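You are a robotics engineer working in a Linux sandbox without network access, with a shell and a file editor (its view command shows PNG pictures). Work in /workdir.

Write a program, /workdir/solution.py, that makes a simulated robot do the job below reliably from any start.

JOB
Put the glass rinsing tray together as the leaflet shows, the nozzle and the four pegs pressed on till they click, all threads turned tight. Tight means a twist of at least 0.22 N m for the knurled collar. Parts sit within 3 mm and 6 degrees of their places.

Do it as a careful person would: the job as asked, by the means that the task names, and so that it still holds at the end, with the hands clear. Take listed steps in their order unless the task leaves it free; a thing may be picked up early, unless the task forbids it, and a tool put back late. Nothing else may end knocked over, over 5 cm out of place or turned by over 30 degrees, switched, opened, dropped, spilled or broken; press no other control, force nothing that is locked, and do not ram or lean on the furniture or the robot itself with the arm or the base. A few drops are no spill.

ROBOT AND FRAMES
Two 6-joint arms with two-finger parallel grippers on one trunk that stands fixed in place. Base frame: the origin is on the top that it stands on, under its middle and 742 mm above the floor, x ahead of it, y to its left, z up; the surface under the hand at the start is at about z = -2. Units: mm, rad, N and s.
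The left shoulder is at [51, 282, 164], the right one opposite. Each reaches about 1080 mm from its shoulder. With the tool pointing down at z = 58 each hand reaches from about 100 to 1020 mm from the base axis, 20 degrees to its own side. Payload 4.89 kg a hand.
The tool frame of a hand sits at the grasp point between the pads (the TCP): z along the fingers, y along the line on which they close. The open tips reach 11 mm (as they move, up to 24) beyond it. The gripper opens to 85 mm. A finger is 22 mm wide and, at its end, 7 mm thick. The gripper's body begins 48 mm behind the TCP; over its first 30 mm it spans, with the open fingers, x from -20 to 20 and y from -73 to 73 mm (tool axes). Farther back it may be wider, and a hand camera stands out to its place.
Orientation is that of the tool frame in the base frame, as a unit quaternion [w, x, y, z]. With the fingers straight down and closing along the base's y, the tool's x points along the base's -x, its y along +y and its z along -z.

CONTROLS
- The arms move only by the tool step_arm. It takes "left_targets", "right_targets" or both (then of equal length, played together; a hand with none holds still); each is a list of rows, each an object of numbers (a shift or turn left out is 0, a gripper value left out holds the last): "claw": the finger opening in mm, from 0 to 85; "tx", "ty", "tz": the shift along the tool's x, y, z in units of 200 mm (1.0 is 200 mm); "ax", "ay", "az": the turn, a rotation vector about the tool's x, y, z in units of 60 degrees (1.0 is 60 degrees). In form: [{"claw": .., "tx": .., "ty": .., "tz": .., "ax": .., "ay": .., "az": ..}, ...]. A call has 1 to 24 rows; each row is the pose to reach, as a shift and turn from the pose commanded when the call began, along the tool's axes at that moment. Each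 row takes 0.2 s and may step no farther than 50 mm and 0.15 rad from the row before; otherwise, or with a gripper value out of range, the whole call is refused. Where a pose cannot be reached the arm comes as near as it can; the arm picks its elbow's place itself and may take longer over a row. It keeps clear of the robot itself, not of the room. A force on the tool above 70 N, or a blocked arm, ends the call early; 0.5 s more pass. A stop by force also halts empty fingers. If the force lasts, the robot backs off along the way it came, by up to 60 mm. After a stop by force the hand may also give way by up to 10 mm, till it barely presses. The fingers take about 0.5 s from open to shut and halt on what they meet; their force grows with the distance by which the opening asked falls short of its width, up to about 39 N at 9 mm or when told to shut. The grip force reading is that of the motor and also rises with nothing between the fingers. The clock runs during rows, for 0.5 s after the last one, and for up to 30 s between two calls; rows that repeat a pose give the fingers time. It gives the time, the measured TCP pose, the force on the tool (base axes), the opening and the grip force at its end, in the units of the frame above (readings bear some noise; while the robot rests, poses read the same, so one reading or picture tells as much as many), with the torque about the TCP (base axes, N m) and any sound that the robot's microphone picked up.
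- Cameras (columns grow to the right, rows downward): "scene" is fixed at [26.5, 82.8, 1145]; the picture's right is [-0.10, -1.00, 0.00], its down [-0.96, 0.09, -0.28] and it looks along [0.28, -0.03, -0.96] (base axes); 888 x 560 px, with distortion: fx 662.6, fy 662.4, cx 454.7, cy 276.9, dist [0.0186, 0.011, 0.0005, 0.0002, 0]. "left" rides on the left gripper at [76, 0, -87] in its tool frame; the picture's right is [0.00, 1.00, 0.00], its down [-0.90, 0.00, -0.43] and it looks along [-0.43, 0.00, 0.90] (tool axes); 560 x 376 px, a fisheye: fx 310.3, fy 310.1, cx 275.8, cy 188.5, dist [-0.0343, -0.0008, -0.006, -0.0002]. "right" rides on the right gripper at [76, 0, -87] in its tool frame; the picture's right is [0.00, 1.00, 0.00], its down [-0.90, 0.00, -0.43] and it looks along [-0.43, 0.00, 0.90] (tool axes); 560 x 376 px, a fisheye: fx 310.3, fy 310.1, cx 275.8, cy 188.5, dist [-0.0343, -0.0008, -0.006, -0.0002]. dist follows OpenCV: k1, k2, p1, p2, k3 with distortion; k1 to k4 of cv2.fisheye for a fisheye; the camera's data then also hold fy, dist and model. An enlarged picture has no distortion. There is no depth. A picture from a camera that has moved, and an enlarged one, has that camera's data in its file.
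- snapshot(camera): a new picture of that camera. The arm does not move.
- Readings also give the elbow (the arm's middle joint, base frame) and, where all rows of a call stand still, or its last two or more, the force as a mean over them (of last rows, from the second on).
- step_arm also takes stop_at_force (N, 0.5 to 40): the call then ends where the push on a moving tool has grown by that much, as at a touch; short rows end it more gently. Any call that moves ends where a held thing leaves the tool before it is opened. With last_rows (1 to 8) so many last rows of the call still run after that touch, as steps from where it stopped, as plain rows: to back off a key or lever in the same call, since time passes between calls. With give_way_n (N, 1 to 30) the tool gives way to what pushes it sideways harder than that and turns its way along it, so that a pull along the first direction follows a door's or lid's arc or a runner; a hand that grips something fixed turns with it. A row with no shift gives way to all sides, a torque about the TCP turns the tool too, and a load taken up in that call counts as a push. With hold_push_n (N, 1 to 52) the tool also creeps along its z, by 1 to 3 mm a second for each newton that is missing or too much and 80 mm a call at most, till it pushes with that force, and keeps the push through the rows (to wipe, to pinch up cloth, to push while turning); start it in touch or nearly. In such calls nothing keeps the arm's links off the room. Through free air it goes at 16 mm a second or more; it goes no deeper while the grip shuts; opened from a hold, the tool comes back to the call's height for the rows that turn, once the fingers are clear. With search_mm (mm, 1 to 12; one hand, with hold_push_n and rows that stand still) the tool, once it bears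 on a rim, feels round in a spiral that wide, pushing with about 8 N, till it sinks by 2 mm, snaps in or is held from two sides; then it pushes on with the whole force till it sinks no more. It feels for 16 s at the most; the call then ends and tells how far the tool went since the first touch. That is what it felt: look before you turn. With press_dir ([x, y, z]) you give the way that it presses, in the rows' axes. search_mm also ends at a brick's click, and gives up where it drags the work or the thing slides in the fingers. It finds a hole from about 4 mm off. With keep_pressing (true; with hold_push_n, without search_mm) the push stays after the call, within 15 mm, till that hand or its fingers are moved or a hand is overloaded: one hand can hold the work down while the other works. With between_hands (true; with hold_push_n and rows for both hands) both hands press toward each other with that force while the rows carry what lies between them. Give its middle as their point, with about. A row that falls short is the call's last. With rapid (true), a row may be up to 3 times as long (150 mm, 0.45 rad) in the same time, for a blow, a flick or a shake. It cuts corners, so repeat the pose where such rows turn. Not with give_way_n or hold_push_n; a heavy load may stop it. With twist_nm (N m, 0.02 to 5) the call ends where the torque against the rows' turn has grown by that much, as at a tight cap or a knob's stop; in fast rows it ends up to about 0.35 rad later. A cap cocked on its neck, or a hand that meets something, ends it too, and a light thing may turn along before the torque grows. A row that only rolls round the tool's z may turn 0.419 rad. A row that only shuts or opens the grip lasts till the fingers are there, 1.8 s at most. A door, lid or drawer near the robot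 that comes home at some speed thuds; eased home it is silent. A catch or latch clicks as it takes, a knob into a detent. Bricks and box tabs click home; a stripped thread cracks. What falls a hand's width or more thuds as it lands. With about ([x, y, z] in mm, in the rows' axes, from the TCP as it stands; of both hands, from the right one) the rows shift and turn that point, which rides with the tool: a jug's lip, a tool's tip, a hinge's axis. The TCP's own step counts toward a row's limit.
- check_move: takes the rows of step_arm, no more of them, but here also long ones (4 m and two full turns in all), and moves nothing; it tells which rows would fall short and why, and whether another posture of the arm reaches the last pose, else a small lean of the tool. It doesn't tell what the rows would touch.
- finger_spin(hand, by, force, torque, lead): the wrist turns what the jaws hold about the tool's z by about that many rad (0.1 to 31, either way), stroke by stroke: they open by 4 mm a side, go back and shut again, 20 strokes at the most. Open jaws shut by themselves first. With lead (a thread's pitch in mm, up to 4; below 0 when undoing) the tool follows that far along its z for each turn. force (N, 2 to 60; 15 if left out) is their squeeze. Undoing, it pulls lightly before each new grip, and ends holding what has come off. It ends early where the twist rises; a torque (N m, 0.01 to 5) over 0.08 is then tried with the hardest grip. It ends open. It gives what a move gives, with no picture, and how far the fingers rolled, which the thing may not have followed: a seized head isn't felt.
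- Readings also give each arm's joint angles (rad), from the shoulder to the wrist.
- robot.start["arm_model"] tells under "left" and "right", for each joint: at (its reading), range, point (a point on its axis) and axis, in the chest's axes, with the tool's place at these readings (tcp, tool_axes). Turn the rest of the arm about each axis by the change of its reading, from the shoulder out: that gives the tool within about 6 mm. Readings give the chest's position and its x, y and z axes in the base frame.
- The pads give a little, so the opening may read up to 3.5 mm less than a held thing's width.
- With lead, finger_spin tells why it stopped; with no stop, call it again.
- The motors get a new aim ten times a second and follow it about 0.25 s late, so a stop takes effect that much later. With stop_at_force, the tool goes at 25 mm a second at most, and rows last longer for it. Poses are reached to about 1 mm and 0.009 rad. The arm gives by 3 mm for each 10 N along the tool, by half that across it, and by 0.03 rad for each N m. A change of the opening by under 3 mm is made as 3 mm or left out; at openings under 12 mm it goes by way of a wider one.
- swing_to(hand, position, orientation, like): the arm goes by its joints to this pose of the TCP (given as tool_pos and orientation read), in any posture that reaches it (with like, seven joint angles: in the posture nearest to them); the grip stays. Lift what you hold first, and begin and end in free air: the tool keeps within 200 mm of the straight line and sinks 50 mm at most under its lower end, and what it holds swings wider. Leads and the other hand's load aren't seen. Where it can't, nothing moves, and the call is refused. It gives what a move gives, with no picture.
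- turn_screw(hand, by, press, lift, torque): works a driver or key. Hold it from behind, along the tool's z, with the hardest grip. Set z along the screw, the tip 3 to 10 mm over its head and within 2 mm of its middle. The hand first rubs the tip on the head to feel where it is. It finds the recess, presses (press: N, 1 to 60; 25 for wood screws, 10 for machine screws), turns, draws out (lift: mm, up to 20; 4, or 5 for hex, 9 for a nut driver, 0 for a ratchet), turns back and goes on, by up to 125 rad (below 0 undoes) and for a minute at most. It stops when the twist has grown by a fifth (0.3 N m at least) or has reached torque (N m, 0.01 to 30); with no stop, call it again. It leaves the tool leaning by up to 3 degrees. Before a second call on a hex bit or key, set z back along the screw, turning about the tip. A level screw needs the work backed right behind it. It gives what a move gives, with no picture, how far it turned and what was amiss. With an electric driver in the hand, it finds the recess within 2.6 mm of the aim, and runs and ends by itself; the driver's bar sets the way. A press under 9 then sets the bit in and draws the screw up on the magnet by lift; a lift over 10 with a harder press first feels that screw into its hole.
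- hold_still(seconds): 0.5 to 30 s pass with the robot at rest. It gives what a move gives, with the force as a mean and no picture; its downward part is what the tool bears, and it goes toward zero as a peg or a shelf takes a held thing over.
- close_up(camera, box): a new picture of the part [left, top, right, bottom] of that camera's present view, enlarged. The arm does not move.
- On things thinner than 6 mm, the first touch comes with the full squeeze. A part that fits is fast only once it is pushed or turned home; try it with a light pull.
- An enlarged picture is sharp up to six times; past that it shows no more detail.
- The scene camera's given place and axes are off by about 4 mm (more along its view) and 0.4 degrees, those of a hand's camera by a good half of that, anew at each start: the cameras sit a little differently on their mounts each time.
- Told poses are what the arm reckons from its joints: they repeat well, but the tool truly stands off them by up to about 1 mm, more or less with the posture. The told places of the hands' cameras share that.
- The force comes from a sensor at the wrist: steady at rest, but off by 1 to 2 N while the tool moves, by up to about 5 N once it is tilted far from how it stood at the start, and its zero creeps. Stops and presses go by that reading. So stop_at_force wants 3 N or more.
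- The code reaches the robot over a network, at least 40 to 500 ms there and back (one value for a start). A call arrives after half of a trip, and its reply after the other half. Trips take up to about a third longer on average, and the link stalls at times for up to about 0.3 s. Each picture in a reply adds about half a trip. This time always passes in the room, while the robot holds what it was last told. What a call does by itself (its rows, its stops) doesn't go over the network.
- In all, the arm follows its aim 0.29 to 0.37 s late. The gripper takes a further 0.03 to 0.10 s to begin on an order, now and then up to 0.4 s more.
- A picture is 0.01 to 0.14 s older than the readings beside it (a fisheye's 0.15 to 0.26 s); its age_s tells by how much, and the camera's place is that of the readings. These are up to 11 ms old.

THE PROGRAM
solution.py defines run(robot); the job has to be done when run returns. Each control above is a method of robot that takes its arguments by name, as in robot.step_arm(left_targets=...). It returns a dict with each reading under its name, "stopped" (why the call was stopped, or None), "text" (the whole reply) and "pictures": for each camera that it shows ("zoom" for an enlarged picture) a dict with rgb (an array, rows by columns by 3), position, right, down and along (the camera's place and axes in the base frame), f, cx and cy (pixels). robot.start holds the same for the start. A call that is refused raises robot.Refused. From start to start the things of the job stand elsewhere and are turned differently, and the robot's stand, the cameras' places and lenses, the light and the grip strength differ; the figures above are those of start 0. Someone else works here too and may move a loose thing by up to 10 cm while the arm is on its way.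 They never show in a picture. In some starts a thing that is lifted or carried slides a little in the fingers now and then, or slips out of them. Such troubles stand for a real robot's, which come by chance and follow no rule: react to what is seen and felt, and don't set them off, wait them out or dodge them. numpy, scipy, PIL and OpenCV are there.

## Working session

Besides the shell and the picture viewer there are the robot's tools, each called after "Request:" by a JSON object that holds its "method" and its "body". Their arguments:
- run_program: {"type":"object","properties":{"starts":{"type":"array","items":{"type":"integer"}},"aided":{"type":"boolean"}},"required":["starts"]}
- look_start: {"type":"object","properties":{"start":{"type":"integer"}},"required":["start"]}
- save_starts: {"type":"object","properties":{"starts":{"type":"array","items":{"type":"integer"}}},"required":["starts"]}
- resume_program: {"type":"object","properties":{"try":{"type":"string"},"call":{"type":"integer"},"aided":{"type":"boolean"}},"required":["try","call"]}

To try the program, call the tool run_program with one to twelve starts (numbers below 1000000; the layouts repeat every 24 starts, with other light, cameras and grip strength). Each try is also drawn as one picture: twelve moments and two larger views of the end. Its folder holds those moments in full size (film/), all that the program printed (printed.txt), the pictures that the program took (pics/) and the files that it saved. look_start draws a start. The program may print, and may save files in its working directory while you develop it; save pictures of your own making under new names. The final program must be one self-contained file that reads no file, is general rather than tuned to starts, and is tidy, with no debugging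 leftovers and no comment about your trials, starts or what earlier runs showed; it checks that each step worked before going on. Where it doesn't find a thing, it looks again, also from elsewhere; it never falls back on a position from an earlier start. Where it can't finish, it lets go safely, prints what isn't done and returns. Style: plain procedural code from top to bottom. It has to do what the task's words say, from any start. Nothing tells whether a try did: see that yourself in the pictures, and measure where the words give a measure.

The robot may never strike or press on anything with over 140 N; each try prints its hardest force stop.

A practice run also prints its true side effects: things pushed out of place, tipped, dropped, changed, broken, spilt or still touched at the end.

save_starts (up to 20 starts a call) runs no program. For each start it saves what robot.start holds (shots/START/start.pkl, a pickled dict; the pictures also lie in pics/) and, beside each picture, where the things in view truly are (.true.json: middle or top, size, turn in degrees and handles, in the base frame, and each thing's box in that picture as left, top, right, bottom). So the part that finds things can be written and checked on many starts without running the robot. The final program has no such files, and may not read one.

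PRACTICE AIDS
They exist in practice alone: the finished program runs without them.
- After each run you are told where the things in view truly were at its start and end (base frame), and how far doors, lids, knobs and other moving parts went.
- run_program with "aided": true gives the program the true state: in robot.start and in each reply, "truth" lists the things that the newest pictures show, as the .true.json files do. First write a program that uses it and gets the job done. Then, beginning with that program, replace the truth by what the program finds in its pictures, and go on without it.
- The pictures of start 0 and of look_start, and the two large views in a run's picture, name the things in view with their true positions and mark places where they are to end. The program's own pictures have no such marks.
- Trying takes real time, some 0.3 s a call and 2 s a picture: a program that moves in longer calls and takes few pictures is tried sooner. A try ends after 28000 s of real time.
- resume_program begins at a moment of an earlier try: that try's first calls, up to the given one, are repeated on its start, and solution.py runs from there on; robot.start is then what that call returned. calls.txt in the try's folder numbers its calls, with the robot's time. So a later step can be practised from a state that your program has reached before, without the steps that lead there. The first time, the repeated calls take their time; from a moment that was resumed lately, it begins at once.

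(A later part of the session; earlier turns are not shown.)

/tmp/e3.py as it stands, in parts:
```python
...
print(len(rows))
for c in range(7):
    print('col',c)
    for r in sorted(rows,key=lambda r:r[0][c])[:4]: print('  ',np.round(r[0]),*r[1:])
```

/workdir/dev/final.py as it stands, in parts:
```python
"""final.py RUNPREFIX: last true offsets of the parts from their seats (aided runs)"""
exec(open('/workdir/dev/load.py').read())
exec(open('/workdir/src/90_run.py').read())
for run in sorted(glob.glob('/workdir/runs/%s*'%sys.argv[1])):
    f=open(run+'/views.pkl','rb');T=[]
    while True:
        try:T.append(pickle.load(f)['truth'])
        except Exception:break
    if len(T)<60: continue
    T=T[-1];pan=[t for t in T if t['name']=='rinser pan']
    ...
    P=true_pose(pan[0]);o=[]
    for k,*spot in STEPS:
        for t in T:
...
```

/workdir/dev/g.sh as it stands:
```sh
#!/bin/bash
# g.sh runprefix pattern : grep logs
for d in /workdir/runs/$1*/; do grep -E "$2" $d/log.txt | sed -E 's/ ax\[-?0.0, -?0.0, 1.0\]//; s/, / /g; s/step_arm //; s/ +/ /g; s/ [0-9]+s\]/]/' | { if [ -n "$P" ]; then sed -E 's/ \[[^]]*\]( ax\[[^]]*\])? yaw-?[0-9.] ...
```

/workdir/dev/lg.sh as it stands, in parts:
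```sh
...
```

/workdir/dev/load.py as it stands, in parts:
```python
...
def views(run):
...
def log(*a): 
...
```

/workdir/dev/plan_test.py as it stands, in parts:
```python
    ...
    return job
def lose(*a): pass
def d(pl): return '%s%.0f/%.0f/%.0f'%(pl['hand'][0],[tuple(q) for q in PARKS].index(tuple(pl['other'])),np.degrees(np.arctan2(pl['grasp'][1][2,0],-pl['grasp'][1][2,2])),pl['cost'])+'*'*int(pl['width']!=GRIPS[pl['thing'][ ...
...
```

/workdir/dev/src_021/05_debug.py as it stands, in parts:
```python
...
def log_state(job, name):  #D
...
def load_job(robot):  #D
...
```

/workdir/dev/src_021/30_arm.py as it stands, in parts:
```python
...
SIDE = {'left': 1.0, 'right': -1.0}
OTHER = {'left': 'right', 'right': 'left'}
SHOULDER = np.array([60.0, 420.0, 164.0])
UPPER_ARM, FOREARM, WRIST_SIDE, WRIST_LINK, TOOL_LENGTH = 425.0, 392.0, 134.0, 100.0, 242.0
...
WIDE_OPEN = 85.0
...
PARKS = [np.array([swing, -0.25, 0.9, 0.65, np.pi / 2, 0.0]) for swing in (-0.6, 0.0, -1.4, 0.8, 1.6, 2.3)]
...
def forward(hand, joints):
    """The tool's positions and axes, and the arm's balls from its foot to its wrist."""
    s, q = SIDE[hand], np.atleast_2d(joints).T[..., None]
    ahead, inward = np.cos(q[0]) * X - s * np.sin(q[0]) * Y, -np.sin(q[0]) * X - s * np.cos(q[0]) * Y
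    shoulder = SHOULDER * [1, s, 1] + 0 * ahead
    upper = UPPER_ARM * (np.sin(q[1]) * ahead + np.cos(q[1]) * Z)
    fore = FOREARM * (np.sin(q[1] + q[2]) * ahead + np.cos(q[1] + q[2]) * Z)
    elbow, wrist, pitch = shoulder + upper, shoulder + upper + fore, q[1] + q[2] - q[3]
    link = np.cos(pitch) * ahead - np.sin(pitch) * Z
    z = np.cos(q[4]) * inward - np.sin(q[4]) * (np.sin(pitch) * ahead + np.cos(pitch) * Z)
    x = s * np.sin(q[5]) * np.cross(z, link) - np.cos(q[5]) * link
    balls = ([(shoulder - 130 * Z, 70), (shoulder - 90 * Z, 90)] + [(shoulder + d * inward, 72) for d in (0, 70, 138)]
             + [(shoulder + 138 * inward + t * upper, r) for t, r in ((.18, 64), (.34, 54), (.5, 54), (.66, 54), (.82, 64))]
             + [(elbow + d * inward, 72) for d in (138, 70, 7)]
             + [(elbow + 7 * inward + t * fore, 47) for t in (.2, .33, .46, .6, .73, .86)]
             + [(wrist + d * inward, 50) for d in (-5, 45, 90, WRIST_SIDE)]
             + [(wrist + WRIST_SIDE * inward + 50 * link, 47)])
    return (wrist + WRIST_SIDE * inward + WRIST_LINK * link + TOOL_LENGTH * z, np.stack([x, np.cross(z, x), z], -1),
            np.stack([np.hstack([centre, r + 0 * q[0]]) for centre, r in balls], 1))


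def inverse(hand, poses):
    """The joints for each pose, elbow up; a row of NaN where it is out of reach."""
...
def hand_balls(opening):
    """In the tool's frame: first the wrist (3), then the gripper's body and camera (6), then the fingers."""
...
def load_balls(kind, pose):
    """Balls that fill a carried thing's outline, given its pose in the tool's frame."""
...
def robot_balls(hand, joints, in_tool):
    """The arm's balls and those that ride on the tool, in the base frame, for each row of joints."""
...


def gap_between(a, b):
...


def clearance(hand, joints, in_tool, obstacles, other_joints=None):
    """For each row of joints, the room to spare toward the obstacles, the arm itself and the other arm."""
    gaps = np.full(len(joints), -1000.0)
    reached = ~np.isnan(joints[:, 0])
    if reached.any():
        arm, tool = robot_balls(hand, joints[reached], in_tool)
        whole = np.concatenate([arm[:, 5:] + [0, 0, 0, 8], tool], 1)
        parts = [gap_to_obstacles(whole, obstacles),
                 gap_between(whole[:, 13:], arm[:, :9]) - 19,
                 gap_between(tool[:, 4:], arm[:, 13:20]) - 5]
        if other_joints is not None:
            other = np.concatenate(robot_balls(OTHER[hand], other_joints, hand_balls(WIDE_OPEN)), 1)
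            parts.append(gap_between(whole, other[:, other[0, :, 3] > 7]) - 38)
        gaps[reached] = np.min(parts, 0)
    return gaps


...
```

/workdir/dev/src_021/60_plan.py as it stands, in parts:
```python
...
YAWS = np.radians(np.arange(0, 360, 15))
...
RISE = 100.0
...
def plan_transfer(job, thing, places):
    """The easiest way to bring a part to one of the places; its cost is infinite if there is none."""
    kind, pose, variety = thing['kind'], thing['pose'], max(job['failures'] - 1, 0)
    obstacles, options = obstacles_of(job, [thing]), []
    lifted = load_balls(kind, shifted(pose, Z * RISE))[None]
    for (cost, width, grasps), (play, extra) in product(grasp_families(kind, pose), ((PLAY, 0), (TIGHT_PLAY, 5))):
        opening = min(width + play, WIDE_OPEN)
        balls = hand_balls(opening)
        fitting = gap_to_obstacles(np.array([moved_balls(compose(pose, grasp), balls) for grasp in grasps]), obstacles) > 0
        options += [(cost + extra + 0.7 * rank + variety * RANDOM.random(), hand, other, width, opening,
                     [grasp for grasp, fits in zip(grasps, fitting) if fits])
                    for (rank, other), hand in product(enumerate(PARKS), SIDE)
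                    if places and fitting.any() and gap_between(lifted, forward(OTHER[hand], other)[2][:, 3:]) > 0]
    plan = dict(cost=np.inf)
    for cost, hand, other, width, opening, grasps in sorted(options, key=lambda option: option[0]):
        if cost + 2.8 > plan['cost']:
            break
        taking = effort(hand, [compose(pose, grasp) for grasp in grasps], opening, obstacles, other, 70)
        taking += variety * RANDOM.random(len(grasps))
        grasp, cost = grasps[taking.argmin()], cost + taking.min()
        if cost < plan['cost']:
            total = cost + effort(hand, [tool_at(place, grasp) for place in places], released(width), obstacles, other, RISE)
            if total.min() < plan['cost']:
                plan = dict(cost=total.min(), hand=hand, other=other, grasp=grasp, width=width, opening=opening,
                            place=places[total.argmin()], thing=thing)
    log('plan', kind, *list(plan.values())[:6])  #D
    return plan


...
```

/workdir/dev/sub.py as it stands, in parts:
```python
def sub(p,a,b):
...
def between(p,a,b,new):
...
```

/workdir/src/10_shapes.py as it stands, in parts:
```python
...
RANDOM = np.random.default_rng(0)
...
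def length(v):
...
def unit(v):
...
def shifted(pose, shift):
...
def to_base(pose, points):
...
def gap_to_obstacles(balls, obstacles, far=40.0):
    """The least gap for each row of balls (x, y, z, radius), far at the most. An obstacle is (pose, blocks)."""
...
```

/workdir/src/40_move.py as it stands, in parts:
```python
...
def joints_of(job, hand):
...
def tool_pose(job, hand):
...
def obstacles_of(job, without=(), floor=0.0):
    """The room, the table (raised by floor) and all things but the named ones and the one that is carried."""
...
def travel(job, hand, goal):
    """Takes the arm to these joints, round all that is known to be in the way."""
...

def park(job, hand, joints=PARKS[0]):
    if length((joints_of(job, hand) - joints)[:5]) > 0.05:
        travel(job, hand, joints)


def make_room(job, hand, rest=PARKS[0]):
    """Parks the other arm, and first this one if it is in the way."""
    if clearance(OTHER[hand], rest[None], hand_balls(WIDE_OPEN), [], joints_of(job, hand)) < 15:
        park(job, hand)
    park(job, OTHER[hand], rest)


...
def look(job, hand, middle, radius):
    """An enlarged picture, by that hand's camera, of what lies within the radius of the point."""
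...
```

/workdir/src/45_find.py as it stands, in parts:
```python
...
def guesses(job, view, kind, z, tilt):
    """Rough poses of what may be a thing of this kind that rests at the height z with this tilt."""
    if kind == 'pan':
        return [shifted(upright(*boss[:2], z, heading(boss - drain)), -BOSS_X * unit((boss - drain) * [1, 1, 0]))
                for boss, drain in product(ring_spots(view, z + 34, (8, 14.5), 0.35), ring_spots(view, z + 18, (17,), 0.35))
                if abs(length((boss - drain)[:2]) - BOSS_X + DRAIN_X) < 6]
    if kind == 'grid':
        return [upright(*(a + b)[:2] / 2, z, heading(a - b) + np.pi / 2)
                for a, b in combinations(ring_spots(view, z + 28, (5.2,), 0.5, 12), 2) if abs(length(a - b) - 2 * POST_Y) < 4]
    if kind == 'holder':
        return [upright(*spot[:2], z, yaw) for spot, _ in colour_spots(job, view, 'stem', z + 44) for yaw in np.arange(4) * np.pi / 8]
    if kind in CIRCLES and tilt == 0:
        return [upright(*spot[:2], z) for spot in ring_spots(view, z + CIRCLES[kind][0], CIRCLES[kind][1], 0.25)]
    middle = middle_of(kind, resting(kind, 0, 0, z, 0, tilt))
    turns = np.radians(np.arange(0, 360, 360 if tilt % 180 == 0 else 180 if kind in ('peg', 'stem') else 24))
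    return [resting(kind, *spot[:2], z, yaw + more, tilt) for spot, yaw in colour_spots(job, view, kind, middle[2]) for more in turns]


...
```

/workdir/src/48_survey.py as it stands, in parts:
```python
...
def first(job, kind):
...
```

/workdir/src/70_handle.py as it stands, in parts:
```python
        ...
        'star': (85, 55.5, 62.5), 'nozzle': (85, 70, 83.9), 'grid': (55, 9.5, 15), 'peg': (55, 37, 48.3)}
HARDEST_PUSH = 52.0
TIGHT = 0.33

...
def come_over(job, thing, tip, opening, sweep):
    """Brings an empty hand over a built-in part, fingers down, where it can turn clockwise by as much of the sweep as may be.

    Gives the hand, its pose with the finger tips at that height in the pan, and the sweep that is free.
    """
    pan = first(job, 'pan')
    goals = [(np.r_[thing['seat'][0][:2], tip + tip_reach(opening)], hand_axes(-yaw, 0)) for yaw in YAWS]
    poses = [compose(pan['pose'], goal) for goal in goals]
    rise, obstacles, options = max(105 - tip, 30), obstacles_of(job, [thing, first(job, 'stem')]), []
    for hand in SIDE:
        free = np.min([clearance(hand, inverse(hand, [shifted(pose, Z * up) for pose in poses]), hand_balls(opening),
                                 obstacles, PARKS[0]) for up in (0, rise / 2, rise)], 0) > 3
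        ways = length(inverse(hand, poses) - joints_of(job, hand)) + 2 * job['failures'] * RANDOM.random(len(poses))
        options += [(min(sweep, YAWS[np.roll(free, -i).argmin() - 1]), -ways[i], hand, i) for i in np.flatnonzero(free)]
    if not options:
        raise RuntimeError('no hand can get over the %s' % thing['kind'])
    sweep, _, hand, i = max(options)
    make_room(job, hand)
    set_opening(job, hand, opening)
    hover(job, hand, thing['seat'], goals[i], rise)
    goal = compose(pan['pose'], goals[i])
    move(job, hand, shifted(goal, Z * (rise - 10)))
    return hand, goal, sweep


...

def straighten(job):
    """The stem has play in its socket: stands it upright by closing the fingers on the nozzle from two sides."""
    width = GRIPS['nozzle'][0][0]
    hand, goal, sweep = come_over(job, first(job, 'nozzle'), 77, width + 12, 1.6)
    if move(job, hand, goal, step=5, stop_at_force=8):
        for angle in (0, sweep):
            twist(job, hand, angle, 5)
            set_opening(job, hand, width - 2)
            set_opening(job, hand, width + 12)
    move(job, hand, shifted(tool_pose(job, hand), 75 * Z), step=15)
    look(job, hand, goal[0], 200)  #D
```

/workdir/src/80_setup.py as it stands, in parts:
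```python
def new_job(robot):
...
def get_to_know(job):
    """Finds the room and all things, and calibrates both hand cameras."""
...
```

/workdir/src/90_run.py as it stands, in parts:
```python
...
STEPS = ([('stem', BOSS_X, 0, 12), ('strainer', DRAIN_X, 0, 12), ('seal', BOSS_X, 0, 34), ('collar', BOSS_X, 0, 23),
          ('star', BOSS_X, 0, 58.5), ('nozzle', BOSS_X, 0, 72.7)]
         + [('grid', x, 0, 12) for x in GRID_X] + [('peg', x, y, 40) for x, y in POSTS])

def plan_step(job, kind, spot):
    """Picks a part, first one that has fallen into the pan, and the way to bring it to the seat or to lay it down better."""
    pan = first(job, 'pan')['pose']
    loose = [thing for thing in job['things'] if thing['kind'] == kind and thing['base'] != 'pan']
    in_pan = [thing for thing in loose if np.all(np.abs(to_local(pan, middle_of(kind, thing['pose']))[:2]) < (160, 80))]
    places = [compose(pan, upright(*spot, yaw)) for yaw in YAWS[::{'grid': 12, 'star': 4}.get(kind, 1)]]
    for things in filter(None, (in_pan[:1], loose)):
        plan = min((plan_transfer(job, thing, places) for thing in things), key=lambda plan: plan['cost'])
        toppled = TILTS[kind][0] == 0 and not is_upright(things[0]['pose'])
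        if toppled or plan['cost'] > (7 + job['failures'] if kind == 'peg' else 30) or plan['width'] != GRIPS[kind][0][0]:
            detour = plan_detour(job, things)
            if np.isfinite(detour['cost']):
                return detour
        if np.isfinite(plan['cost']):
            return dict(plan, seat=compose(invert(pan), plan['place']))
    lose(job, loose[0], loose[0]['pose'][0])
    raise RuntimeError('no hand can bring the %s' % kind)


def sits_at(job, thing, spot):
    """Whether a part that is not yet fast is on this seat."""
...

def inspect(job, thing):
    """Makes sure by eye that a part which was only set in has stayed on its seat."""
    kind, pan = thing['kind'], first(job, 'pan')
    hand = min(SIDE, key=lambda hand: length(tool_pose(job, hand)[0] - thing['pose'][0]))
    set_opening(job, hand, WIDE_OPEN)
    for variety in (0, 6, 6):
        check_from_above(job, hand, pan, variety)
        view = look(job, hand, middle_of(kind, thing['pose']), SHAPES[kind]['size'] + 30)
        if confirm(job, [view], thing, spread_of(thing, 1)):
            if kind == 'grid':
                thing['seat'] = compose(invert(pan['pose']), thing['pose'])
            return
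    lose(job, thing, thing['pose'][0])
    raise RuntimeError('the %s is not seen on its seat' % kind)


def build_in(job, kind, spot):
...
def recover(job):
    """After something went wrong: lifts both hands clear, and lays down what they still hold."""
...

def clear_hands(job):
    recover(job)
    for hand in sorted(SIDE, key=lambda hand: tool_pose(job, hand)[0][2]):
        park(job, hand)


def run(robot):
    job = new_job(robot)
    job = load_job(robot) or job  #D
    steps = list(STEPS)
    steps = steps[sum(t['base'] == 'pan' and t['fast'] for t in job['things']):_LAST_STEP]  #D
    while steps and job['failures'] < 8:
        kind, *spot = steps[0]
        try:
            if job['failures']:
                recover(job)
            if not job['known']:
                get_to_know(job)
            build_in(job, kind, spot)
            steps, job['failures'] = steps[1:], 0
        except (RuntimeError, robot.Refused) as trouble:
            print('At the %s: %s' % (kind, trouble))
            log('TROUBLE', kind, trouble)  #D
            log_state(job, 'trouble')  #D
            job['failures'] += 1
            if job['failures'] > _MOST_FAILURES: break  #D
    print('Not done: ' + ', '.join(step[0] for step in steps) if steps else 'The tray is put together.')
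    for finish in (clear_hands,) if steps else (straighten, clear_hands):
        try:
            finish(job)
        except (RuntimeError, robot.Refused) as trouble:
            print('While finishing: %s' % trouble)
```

```bash
cd /workdir && python3 - <<'E'
import re
s=open('/tmp/e3.py').read()
s=re.sub(r'g=gap_to_obstacles.*',"W=np.vstack([arm[18:]+[0,0,0,8],tool])[None];g=np.array([gap_between(W,np.r_[pts[2],0][None,None])[0],gap_between(W,arm[None,:9])[0]-19,gap_between(tool[None,4:],np.r_[w+38*al,0][None,None])[0],gap_between(tool[None,4:],arm[None,13:20])[0]-5])",s)
s=s.replace('range(7)','range(4)').replace('[:4]: print','[:6]: print')
s+='''
V=views('runs/024_start85')
for z in (152,131,125,115):
    q=inverse('left',[(np.array([50,233.3,z]),V[101]['screens'][0][0][1])])
    arm,tool=robot_balls('left',q,hand_balls(0));up=unit(arm[0,6,:3]-arm[0,5,:3])
    print(z,gap_between(tool,np.r_[arm[0,4,:3]-58*up,0][None,None]))
'''
open('/tmp/e6.py','w').write(s)
E
OMP_NUM_THREADS=1 python3 /tmp/e6.py; grep -h 'out of reach' runs/02*/log.txt | cut -c1-330 | head -12; grep -c 'out of reach' runs/02*/log.txt | grep -v ':0'; python3 dev/final.py 024_start92
```

```text
1350
col 0
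   [ 85.  15. 134. 114.] 024_start86 444 False
   [ 95.  18. 130. 106.] 023_start82 191 False
   [ 96.   4. 127.  96.] 018_start12 350 False
   [ 97.   8. 118.  87.] 018_start19 348 False
   [98. 14. 80. 50.] 024_start94 238 False
   [98. 11. 86. 55.] 024_start92 687 False
col 1
   [142.  -0. 123.  58.] 018_start6 519 False
   [ 96.   4. 127.  96.] 018_start12 350 False
   [ 97.   8. 118.  87.] 018_start19 348 False
   [103.   8. 136. 110.] 021_start71 886 False
   [105.  10. 136. 110.] 024_start95 687 False
   [102.  11.  87.  56.] 021_start54 241 False
col 2
   [404. 199.  33.   9.] 022_start73 792 False
   [402. 198.  34.  10.] 020_start49 612 False
   [366. 185.  36.  11.] 022_start74 772 False
   [240.  97.  38.   8.] 024_start90 656 False
   [193.  53.  41.  10.] 024_start92 522 False
   [136.  16.  43.  13.] 024_start93 439 False
col 3
   [240.  97.  38.   8.] 024_start90 656 False
   [404. 199.  33.   9.] 022_start73 792 False
   [402. 198.  34.  10.] 020_start49 612 False
   [193.  53.  41.  10.] 024_start92 522 False
   [366. 185.  36.  11.] 022_start74 772 False
   [384. 197.  48.  11.] 018_start1 487 False
152 [66.70500628]
131 [58.25508731]
125 [56.81610218]
115 [55.49778731]
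[354 v68 789s]    ! None | right hand out of reach, approached as far as the arm can: row 7 (row 7: the arm would meet the other arm; short by 22.0 mm and 0.017 rad)
[356 v68 791s]    ! None | right hand out of reach, approached as far as the arm can: row 1 (row 1: the arm would meet the other arm; short by 42.0 mm and 0.035 rad)
[358 v68 792s]    ! None | right hand out of reach, approached as far as the arm can: row 1 (row 1: the arm would meet the other arm; short by 42.0 mm and 0.035 rad)
[360 v68 793s]    ! None | right hand out of reach, approached as far as the arm can: row 1 (row 1: the arm would meet the other arm; short by 42.0 mm and 0.035 rad)
runs/020_start61/log.txt:4
024_92 ste 0.7/-0.5/2 str 0.5/-0.5/0 sea 1.2/-0.2/0 col 0.7/0.5/0 sta 0.4/-0.5/2 noz 1.0/0.8/2 gri 1.1/0.0/0 gri 0.5/0.0/0 peg 0.4/0.5/1 peg 0.4/-0.5/0 peg 0.6/-0.5/1 peg 0.8/-0.5/1
```

```bash
cd /workdir && cp -r src dev/src_024 && cat dev/sub.py && cat > /tmp/p.py <<'E'
exec(open('/workdir/dev/sub.py').read())
sub('30_arm','''             + [(shoulder + 138 * inward + t * upper, r) for t, r in ((.18, 64), (.34, 54), (.5, 54), (.66, 54), (.82, 64))]
             + [(elbow + d * inward, 72) for d in (138, 70, 7)]
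             + [(elbow + 7 * inward + t * fore, 47) for t in (.2, .33, .46, .6, .73, .86)]
             + [(wrist + d * inward, 50) for d in (-5, 45, 90, WRIST_SIDE)]
             + [(wrist + WRIST_SIDE * inward + 50 * link, 47)])
''','''             + [(shoulder + 138 * inward + t * upper, r)
                for t, r in ((-.137, 52), (.18, 64), (.34, 54), (.5, 54), (.66, 54), (.82, 64), (1.13, 50))]
             + [(elbow + d * inward, 72) for d in (138, 70, 7)]
             + [(elbow + 7 * inward + t * fore, 49) for t in (-.14, .2, .33, .46, .6, .73, .86)]
             + [(wrist + d * inward, 50) for d in (-5, 45, 90, WRIST_SIDE)]
             + [(wrist + WRIST_SIDE * inward + 50 * link, 47), (wrist + 7 * inward + 0.1 * fore, 52)])
''')
sub('30_arm','''        whole = np.concatenate([arm[:, 5:] + [0, 0, 0, 8], tool], 1)
        parts = [gap_to_obstacles(whole, obstacles),
                 gap_between(whole[:, 13:], arm[:, :9]) - 19,
                 gap_between(tool[:, 4:], arm[:, 13:20]) - 5]
''','''        whole = np.concatenate([arm[:, 6:] + [0, 0, 0, 8], tool], 1)
        heel, up_to_elbow, forearm, from_wrist_on = arm[:, 5:6], arm[:, :10], arm[:, 16:23], whole[:, 15:]
        parts = [gap_to_obstacles(whole, obstacles), 10 * gap_to_obstacles(heel, obstacles[1:]),
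                 gap_between(from_wrist_on, up_to_elbow) - 19, gap_between(tool[:, 4:], forearm) - 5]
''')
sub('30_arm','''    """For each row of joints, the room to spare toward the obstacles, the arm itself and the other arm."""
''','''    """For each row of joints, the room to spare toward the obstacles (the table first), the arm itself and the other arm.

    The upper arm's heel, below the shoulder, needs hardly any room, as its way is known well.
    """
''')
sub('40_move','''def park(job, hand, joints=PARKS[0]):
    if length((joints_of(job, hand) - joints)[:5]) > 0.05:
        travel(job, hand, joints)


def make_room(job, hand, rest=PARKS[0]):
    """Parks the other arm, and first this one if it is in the way."""
    if clearance(OTHER[hand], rest[None], hand_balls(WIDE_OPEN), [], joints_of(job, hand)) < 15:
        park(job, hand)
    park(job, OTHER[hand], rest)
''','''def parks_of(job, hand):
    """The idle postures to which the arm can swing without its heel meeting a tall thing by its foot."""
    now, obstacles = joints_of(job, hand), obstacles_of(job)
    return [rest for rest in PARKS
            if gap_to_obstacles(forward(hand, np.linspace(now, rest, 60))[2][:, 5:6], obstacles).min() > 1] or PARKS


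def park(job, hand, rest):
    if length((joints_of(job, hand) - rest)[:5]) > 0.05:
        travel(job, hand, rest)


def make_room(job, hand, rest=None):
    """Parks the other arm, and first this one if it is in the way."""
    if rest is None:
        rest = max(parks_of(job, OTHER[hand]), key=lambda rest: (rest is PARKS[0], abs(rest[0] - 0.8)))
    if clearance(OTHER[hand], rest[None], hand_balls(WIDE_OPEN), [], joints_of(job, hand)) < 15:
        park(job, hand, parks_of(job, hand)[0])
    park(job, OTHER[hand], rest)
''')
sub('60_plan','''    lifted = load_balls(kind, shifted(pose, Z * RISE))[None]
''','''    lifted = load_balls(kind, shifted(pose, Z * RISE))[None]
    teams = [(hand, rank, other) for hand in SIDE for rank, other in enumerate(parks_of(job, OTHER[hand]))
             if gap_between(lifted, forward(OTHER[hand], other)[2][:, 3:]) > 0]
''')
sub('60_plan','''                    for (rank, other), hand in product(enumerate(PARKS), SIDE)
                    if places and fitting.any() and gap_between(lifted, forward(OTHER[hand], other)[2][:, 3:]) > 0]
''','''                    for hand, rank, other in teams if places and fitting.any()]
''')
sub('70_handle','''    for hand in SIDE:
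        free = np.min([clearance(hand, inverse(hand, [shifted(pose, Z * up) for pose in poses]), hand_balls(opening),
                                 obstacles, PARKS[0]) for up in (0, rise / 2, rise)], 0) > 3
        ways = length(inverse(hand, poses) - joints_of(job, hand)) + 2 * job['failures'] * RANDOM.random(len(poses))
        options += [(min(sweep, YAWS[np.roll(free, -i).argmin() - 1]), -ways[i], hand, i) for i in np.flatnonzero(free)]
    if not options:
        raise RuntimeError('no hand can get over the %s' % thing['kind'])
    sweep, _, hand, i = max(options)
    make_room(job, hand)
''','''    for hand in SIDE:
        ways = length(inverse(hand, poses) - joints_of(job, hand)) + 2 * job['failures'] * RANDOM.random(len(poses))
        for rank, other in enumerate(parks_of(job, OTHER[hand])):
            free = np.min([clearance(hand, inverse(hand, [shifted(pose, Z * up) for pose in poses]), hand_balls(opening),
                                     obstacles if up >= 0 else [], other) for up in (-GIVE, 0, rise / 2, rise)], 0) > 3
            options += [(min(sweep, YAWS[np.roll(free, -i).argmin() - 1]), -ways[i] - 3 * rank, hand, i, other)
                        for i in np.flatnonzero(free)]
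    if not options:
        raise RuntimeError('no hand can get over the %s' % thing['kind'])
    sweep, _, hand, i, other = max(options)
    make_room(job, hand, other)
''')
sub('70_handle','''HARDEST_PUSH = 52.0
''','''# The hardest push, and how far the arm gives under it.
HARDEST_PUSH, GIVE = 52.0, 18.0
''')
sub('70_handle','''def straighten(job):''','''def straighten(job, nozzle):''')
sub('70_handle','''come_over(job, first(job, 'nozzle'), 77''','''come_over(job, nozzle, 77''')
sub('70_handle','''    look(job, hand, goal[0], 200)  #D
''','')
E
python3 /tmp/p.py; cat dev/build.py
```

```text
def sub(p,a,b):
    p='/workdir/src/'+p if not p.startswith('/') else p
    t=open(p).read(); assert t.count(a)==1,(p,a,t.count(a)); open(p,'w').write(t.replace(a,b))
def between(p,a,b,new):
    p='/workdir/src/'+p if not p.startswith('/') else p
    t=open(p).read(); i=t.index(a); j=t.index(b,i+1) if b else len(t); open(p,'w').write(t[:i]+new+t[j:])
"""build.py dev|final [main.py] [resume=RUN:CALL] [last=N] [fails=N]"""
import glob,sys,re
mode=sys.argv[1]
opt=dict(a.split('=') for a in sys.argv[2:] if '=' in a)
files=sorted(glob.glob('/workdir/src/[0-8]*.py'))
main=([a for a in sys.argv[2:] if '=' not in a] or ['/workdir/src/90_run.py'])
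t=''.join(open(f).read() for f in files+main)
r=opt.get('resume')
t=t.replace('_MOST_FAILURES = None, 12, 2','_MOST_FAILURES = %r, %s, %s'%((r.split(':')[0],int(r.split(':')[1])) if r else None,opt.get('last',12),opt.get('fails',2)))
t=t.replace("'p': 0.0, 'kinds': ''","'p': %s, 'kinds': %r"%(opt.get('drop',0.0),opt.get('kinds','')))
if mode=='final':
    t=''.join(l for l in t.splitlines(True) if not l.rstrip().endswith('#D'))
compile(t,'s','exec')
open('/workdir/solution.py','w').write(t)
print(len(t.splitlines()),'lines')Traceback (most recent call last):
  File "/tmp/p.py", line 2, in <module>
    sub('30_arm','''             + [(shoulder + 138 * inward + t * upper, r) for t, r in ((.18, 64), (.34, 54), (.5, 54), (.66, 54), (.82, 64))]
    ~~~^^^^^^^^^^^^^^^^^^^^^^^^^^^^^^^^^^^^^^^^^^^^^^^^^^^^^^^^^^^^^^^^^^^^^^^^^^^^^^^^^^^^^^^^^^^^^^^^^^^^^^^^^^^^^^^^^^^^^^^^^^^^^^^^^^^^^^^^^
                 + [(elbow + d * inward, 72) for d in (138, 70, 7)]
                 ^^^^^^^^^^^^^^^^^^^^^^^^^^^^^^^^^^^^^^^^^^^^^^^^^^
    ...<8 lines>...
                 + [(wrist + WRIST_SIDE * inward + 50 * link, 47), (wrist + 7 * inward + 0.1 * fore, 52)])
                 ^^^^^^^^^^^^^^^^^^^^^^^^^^^^^^^^^^^^^^^^^^^^^^^^^^^^^^^^^^^^^^^^^^^^^^^^^^^^^^^^^^^^^^^^^
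    ''')
    ^^^^
  File "<string>", line 3, in sub
FileNotFoundError: [Errno 2] No such file or directory: '/workdir/src/30_arm'
```

```bash
cd /workdir && sed -i -E "s/^sub\('([0-9]+_[a-z]+)',/sub('\1.py',/" /tmp/p.py && cat >> /tmp/p.py <<'E'
sub('40_move.py','''    if rest is None:
        rest = max(parks_of(job, OTHER[hand]), key=lambda rest: (rest is PARKS[0], abs(rest[0] - 0.8)))
''','''    rest = parks_of(job, OTHER[hand])[0] if rest is None else rest
''')
sub('90_run.py','''def plan_step(job''','''def next_step(job, steps):
    """Of like parts, one whose seat is by an arm's foot goes in last, as that arm can't swing past a peg there."""
    alike = [step for step in steps if step[0] == steps[0][0]]
    seats = to_base(first(job, 'pan')['pose'], np.array([step[1:] for step in alike]))
    return alike[np.argmax([min(length(SHOULDER[:2] - (x, abs(y))), 230) for x, y, _ in seats])]


def plan_step(job''')
sub('90_run.py','''        inspect(job, thing)
    thing['fast']''','''        inspect(job, thing)
    if kind == 'nozzle':
        straighten(job, thing)
    thing['fast']''')
between('90_run.py','def clear_hands',None,'''def run(robot):
    job = new_job(robot)
    job = load_job(robot) or job  #D
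    steps = list(STEPS)
    steps = [s for s in steps[:_LAST_STEP] if not any(t['kind'] == s[0] and t['fast'] and sits_at(job, t, s[1:]) for t in job['things'])]  #D
    while steps and job['failures'] < 8:
        try:
            if job['failures']:
                recover(job)
            if not job['known']:
                get_to_know(job)
            step = next_step(job, steps)
            build_in(job, step[0], step[1:])
            steps.remove(step)
            job['failures'] = 0
        except (RuntimeError, robot.Refused) as trouble:
            print('At the %s: %s' % (steps[0][0], trouble))
            log('TROUBLE', steps[0][0], trouble)  #D
            log_state(job, 'trouble')  #D
            job['failures'] += 1
            if job['failures'] > _MOST_FAILURES: break  #D
    print('Not done: ' + ', '.join(step[0] for step in steps) if steps else 'The tray is put together.')
    try:
        recover(job)
        for hand in sorted(SIDE, key=lambda hand: tool_pose(job, hand)[0][2]):
            park(job, hand, parks_of(job, hand)[0])
    except (RuntimeError, robot.Refused) as trouble:
        print('While taking the hands away: %s' % trouble)
''')
E
python3 /tmp/p.py && sed -i "s/    for k,\*spot in STEPS:/    steps=list(STEPS)\n    while steps:\n        st=next_step(job,steps);steps.remove(st);k,*spot=st/; s/^def lose(\*a): pass/def lose(*a): pass\ndef joints_of(job,h): return PARKS[0]/" dev/plan_test.py && grep -n "fast" src/*.py | grep -v '#D' | cut -c1-150; cat dev/final.py; OMP_NUM_THREADS=1 python3 dev/plan_test.py
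```

```text
src/20_vision.py:137:    riders are the parts (kind, seat) that are fast on the thing.
src/48_survey.py:32:    thing.update(hand=None, base=None, seat=None, fast=False)
src/48_survey.py:42:    return part['fast'] and part['base'] == thing['kind']
src/70_handle.py:125:# The heights in the pan of a part's foot where it meets its hole or pin, and between which it rests before it is fastened.
src/80_setup.py:4:    things = [dict(kind=kind, pose=None, hand=None, hold=None, width=None, base=None, seat=None, fast=False) for kind in KINDS]
src/90_run.py:38:    """Whether a part that is not yet fast is on this seat."""
src/90_run.py:95:    thing['fast'], job['clicked'] = True, False
"""final.py RUNPREFIX: last true offsets of the parts from their seats (aided runs)"""
exec(open('/workdir/dev/load.py').read())
exec(open('/workdir/src/90_run.py').read())
for run in sorted(glob.glob('/workdir/runs/%s*'%sys.argv[1])):
    f=open(run+'/views.pkl','rb');T=[]
    while True:
        try:T.append(pickle.load(f)['truth'])
        except Exception:break
    if len(T)<60: continue
    T=T[-1];pan=[t for t in T if t['name']=='rinser pan']
    if not pan: continue
    P=true_pose(pan[0]);o=[]
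    for k,*spot in STEPS:
        for t in T:
            if NAMES.get(t['name'])==k:
                d=to_local(P,np.array(t['centre'],float))-spot-Z*SHAPES[k]['height']/2
                if length(d)<15: o.append('%s %.1f/%.1f/%d'%(k[:3],length(d[:2]),d[2],t['tilt']))
    print(run.split('/')[-1].replace('start',''),' '.join(o))
0 noz:l0/45/8 peg:r2/-50/7 15s
1 peg:r0/-50/6 [r0/136/12] peg:r0/-42/4 11s
2 ste:r0/30/6 peg:r0/66/6 [l1/66/6] peg:r0/-42/5 9s
3 col:r0/30/6 peg:l3/-42/6 [l1/66/7] peg:r0/-42/4 10s
4 sta:r0/45/8 peg:l1/-50/6 [r0/-66/6] peg:r0/-42/3 [r0/-66/6] peg:r0/-42/4 14s
5 peg:l1/-50/6 4s
6 sea:r0/30/8 peg:l0/66/6 [r0/94/8] peg:r0/-42/3 14s
7 peg:r0/56/6 peg:r0/66/6 [l2/-110/9] peg:r0/-42/4 16s
8 col:r0/30/6 peg:r0/66/6 [l1/66/7] peg:l0/-50/5 peg:l1/66/7 11s
9 sea:r0/45/10 peg:r0/66/6 peg:l2/66/7 peg:r0/-66/6 6s
10 7s
11 [r0/-94/7] peg:r0/-42/4 37s
12 sta:r0/30/7 [l0/45/13*] gri:l0/0/4 [r0/-94/8] peg:r0/-42/3 25s
13 sea:l0/30/6 sta:l3/0/6 [r0/-50/5] peg:r2/-34/5 [r0/-94/7] [l0/-42/4] peg:l0/-50/7 54s
14 sta:r0/30/7 peg:r0/-66/7 [r0/-66/6] peg:r0/-42/3 [r0/94/8] peg:r0/-42/4 36s
15 str:l0/45/9 col:r0/30/7 [r0/-50/5] peg:l0/-34/4 peg:r0/-66/6 [r0/110/9] peg:l0/-42/4 30s
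16 peg:l1/56/6 [r0/94/8] peg:r0/-42/4 11s
17 peg:l1/66/7 peg:r0/-66/6 5s
18 peg:r2/-50/7 [l3/56/7] peg:r0/-42/4 14s
19 [r0/110/9] peg:r0/-42/4 21s
20 [r0/136/10] peg:r0/-42/4 [r0/-66/12*] peg:r0/-42/3 17s
21 gri:l0/45/8 peg:r0/-66/6 [l3/56/7] peg:r0/-42/4 [r0/-42/8*] peg:r0/-42/3 13s
22 col:r0/30/7 peg:r0/66/6 [r0/-66/6] peg:r0/-42/4 [r0/-66/6] peg:r0/-42/3 19s
23 peg:l0/-50/6 peg:r0/66/7 [r0/136/11] peg:r0/-42/4 11s
```

```bash
cd /workdir && W=190 dev/lg.sh 024_start94 355 9999 | grep -v 'confirm pan' | head -70; W=190 dev/g.sh 024_start78 'nozzle' | head -20
```

```text
[357 v70] confirm nozzle [441.08 190.17 -5.58] yaw-171.6 0.83 moved [-0.06 0.07 0.0] ERR [0.1 0.2 0.9] tilt 0 yaw 161.0
[361 v71] confirm nozzle [440.82 190.73 -5.58] yaw-171.6 0.86 moved [-0.26 0.56 0.0] ERR [-0.2 0.7 0.9] tilt 0 yaw 161.0
[366 v71] ! stopped in row 6 left hand: the held thing left the tool | 
[366 v71] TROUBLE nozzle the arm stopped on its way: stopped in row 6 left hand: the held thing left the tool
[383 v75] examined nozzle [475.6 112.59 3.42] 3 [90 F 0.58 0 F 0.35 180 F 0.33]
[383 v75] found nozzle [474.48 123.62 3.42] ax[0.124 -0.992 0.0] yaw-82.9 0.58 F ERR [0.8 0.2 0.4] tilt 89 yaw -172.0
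[383 v75] plan nozzle 5.57 right [-0.6 -0.25 0.9 0.65 1.57 0.0] [-19.72 0.0 25.64] ax[0.829 -0.0 -0.559] yaw-0.0 18 36.0
[383 v75] plan nozzle 5.8 right [-0.6 -0.25 0.9 0.65 1.57 0.0] [-19.72 0.0 25.64] ax[0.829 -0.0 -0.559] yaw-0.0 18 36.0
[391 v77] confirm nozzle [474.56 123.17 3.42] ax[0.134 -0.991 0.0] yaw-82.3 0.52 moved [0.08 -0.45 0.0] ERR [1.0 -0.2 0.4] tilt 89 yaw -172.0
[395 v78] confirm nozzle [474.38 123.07 3.42] ax[0.127 -0.992 0.0] yaw-82.7 0.77 moved [-0.18 -0.1 0.0] ERR [0.7 -0.3 0.4] tilt 89 yaw -172.0
[401 v78] ! stopped in row 10 right hand: the held thing left the tool | 
[401 v78] TROUBLE nozzle the arm stopped on its way: stopped in row 10 right hand: the held thing left the tool
[420 v82] examined nozzle [453.71 83.71 3.42] 3 [90 F 0.68 0 F 0.34 180 F 0.32]
[420 v82] found nozzle [444.06 80.4 3.42] ax[0.944 0.33 0.0] yaw19.3 0.68 F ERR [-0.0 -0.1 0.4] tilt 89 yaw -71.0
[420 v82] plan nozzle 6.83 left [-0.6 -0.25 0.9 0.65 1.57 0.0] [-19.78 0.0 22.42] ax[0.914 -0.0 -0.407] yaw180.0 18 36.0
[420 v82] plan nozzle inf
[420 v82] plan nozzle 6.71 left [-0.6 -0.25 0.9 0.65 1.57 0.0] [-19.78 0.0 22.42] ax[0.914 -0.0 -0.407] yaw180.0 18 36.0
[427 v84] confirm nozzle [443.8 79.88 3.42] ax[0.942 0.337 0.0] yaw19.7 0.67 moved [-0.26 -0.52 0.0] ERR [-0.3 -0.6 0.4] tilt 89 yaw -71.0
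[431 v85] confirm nozzle [444.02 79.78 3.42] ax[0.941 0.338 0.0] yaw19.8 0.49 moved [0.22 -0.09 0.0] ERR [-0.1 -0.7 0.4] tilt 89 yaw -71.0
[431 v85] TROUBLE nozzle the nozzle is no longer where it was
[432 v85] plan nozzle 9.35 left [0.0 -0.25 0.9 0.65 1.57 0.0] [-19.78 0.0 22.42] ax[0.914 -0.0 -0.407] yaw180.0 18 36.0
[432 v85] plan nozzle inf
[432 v85] plan nozzle 7.5 left [0.0 -0.25 0.9 0.65 1.57 0.0] [-19.78 0.0 22.42] ax[0.914 -0.0 -0.407] yaw180.0 18 36.0
[440 v87] confirm nozzle [443.74 80.26 3.42] ax[0.946 0.325 0.0] yaw19.0 0.66 moved [-0.06 0.38 0.0] ERR [-0.3 -0.3 0.4] tilt 89 yaw -71.0
[444 v88] confirm nozzle [444.07 80.1 3.42] ax[0.935 0.354 0.0] yaw20.7 0.43 moved [0.33 -0.16 0.0] ERR [-0.1 -0.2 0.4] tilt 89 yaw -71.0
[444 v88] TROUBLE nozzle the nozzle is no longer where it was
[445 v88] plan nozzle 7.55 left [-0.6 -0.25 0.9 0.65 1.57 0.0] [-19.78 0.0 22.42] ax[0.914 -0.0 -0.407] yaw180.0 18 36.0
[445 v88] plan nozzle inf
[445 v88] plan nozzle 8.22 right [0.0 -0.25 0.9 0.65 1.57 0.0] [-19.78 0.0 22.42] ax[0.914 -0.0 -0.407] yaw180.0 18 36.0
[453 v90] confirm nozzle [444.18 80.39 3.42] ax[0.954 0.3 0.0] yaw17.5 0.65 moved [0.44 0.13 0.0] ERR [0.2 -0.5 0.4] tilt 89 yaw -71.0
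[457 v91] confirm nozzle [444.69 79.94 3.42] ax[0.936 0.353 0.0] yaw20.7 0.37 moved [0.51 -0.45 0.0] ERR [0.5 -0.4 0.4] tilt 89 yaw -71.0
[457 v91] TROUBLE nozzle the nozzle is no longer where it was
[458 v91] plan nozzle 8.69 left [0.0 -0.25 0.9 0.65 1.57 0.0] [-19.78 0.0 22.42] ax[0.914 -0.0 -0.407] yaw180.0 18 36.0
[458 v91] plan nozzle inf
[458 v91] plan nozzle 8.46 left [-0.6 -0.25 0.9 0.65 1.57 0.0] [-19.78 0.0 22.42] ax[0.914 -0.0 -0.407] yaw180.0 18 36.0
[467 v93] confirm nozzle [444.1 80.18 3.42] ax[0.947 0.321 0.0] yaw18.7 0.67 moved [-0.07 -0.21 0.0] ERR [0.0 -0.4 0.4] tilt 89 yaw -71.0
[471 v94] confirm nozzle [443.89 80.64 3.42] ax[0.945 0.328 0.0] yaw19.2 0.4 moved [-0.21 0.46 0.0] ERR [-0.2 0.1 0.4] tilt 89 yaw -71.0
[471 v94] TROUBLE nozzle the nozzle is no longer where it was
78 [70 v22] found nozzle [498.49 490.95 -6.67] yaw171.3 0.85 F ERR [0.5 -2.1 1.8] tilt 0 yaw 45.0
78 [118 v36] found nozzle [497.86 492.39 -8.18] yaw164.3 0.84 F ERR [-0.1 -0.6 0.3] tilt 0 yaw 45.0
78 [447 v85] plan nozzle 3.35 left [-0.6 -0.25 0.9 0.65 1.57 0.0] [0.0 0.0 26.89] ax[0.0 0.0 -1.0] yaw45.0 18 36.0
78 [455 v87] confirm nozzle [498.28 492.23 -8.18] yaw164.3 0.81 moved [0.42 -0.16 0.0] ERR [0.3 -0.8 0.3] tilt 0 yaw 45.0
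78 [459 v88] confirm nozzle [496.16 489.46 -8.18] yaw164.3 0.1 moved [-2.12 -2.77 0.0] ERR [26.2 66.5 0.3] tilt 0 yaw 42.0
78 [459 v88] TROUBLE nozzle the nozzle is no longer where it was
78 [460 v88] plan nozzle 3.35 left [-0.6 -0.25 0.9 0.65 1.57 0.0] [0.0 0.0 26.89] ax[0.0 0.0 -1.0] yaw45.0 18 36.0
78 [467 v90] confirm nozzle [497.96 493.99 -8.18] yaw164.3 0.01 moved [-0.33 1.76 0.0] ERR [28.0 71.0 0.3] tilt 0 yaw 42.0
78 [483 v94] examined nozzle [469.82 422.89 2.32] 3 [0 F 0.88 180 F 0.51 90 F 0.38]
78 [483 v94] found nozzle [469.72 422.85 -8.18] yaw-158.4 0.88 F ERR [-0.3 -0.2 0.3] tilt 0 yaw 42.0
78 [483 v94] plan nozzle 3.4 left [-0.6 -0.25 0.9 0.65 1.57 0.0] [0.0 0.0 26.89] ax[0.0 0.0 -1.0] yaw-0.0 18 36.0
78 [490 v96] confirm nozzle [469.57 422.75 -8.18] yaw-158.4 0.84 moved [-0.15 -0.09 0.0] ERR [-0.4 -0.2 0.3] tilt 0 yaw 42.0
78 [494 v97] confirm nozzle [469.94 422.92 -8.18] yaw-158.4 0.88 moved [0.37 0.17 0.0] ERR [-0.1 -0.1 0.3] tilt 0 yaw 42.0
78 [504 v99] held nozzle [149.58 89.56 101.62] ax[0.0 -0.004 1.0] yaw129.5 0.74 ERR [-0.4 -0.5 0.1] tilt 0 yaw -30.0
78 [506 v99] lowered nozzle [95.22 0.29 80.72]
78 [523 v100] pressed nozzle 23.2 [0.21 -0.18 0.58] T [0.0 0.0 0.0]
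78 [524 v100] BUILT nozzle [149.69 89.48 65.38] yaw174.1 ERR [-0.3 -0.5 -0.1] tilt 2 yaw -31.0
78 [524 v100] ===== built nozzle
```

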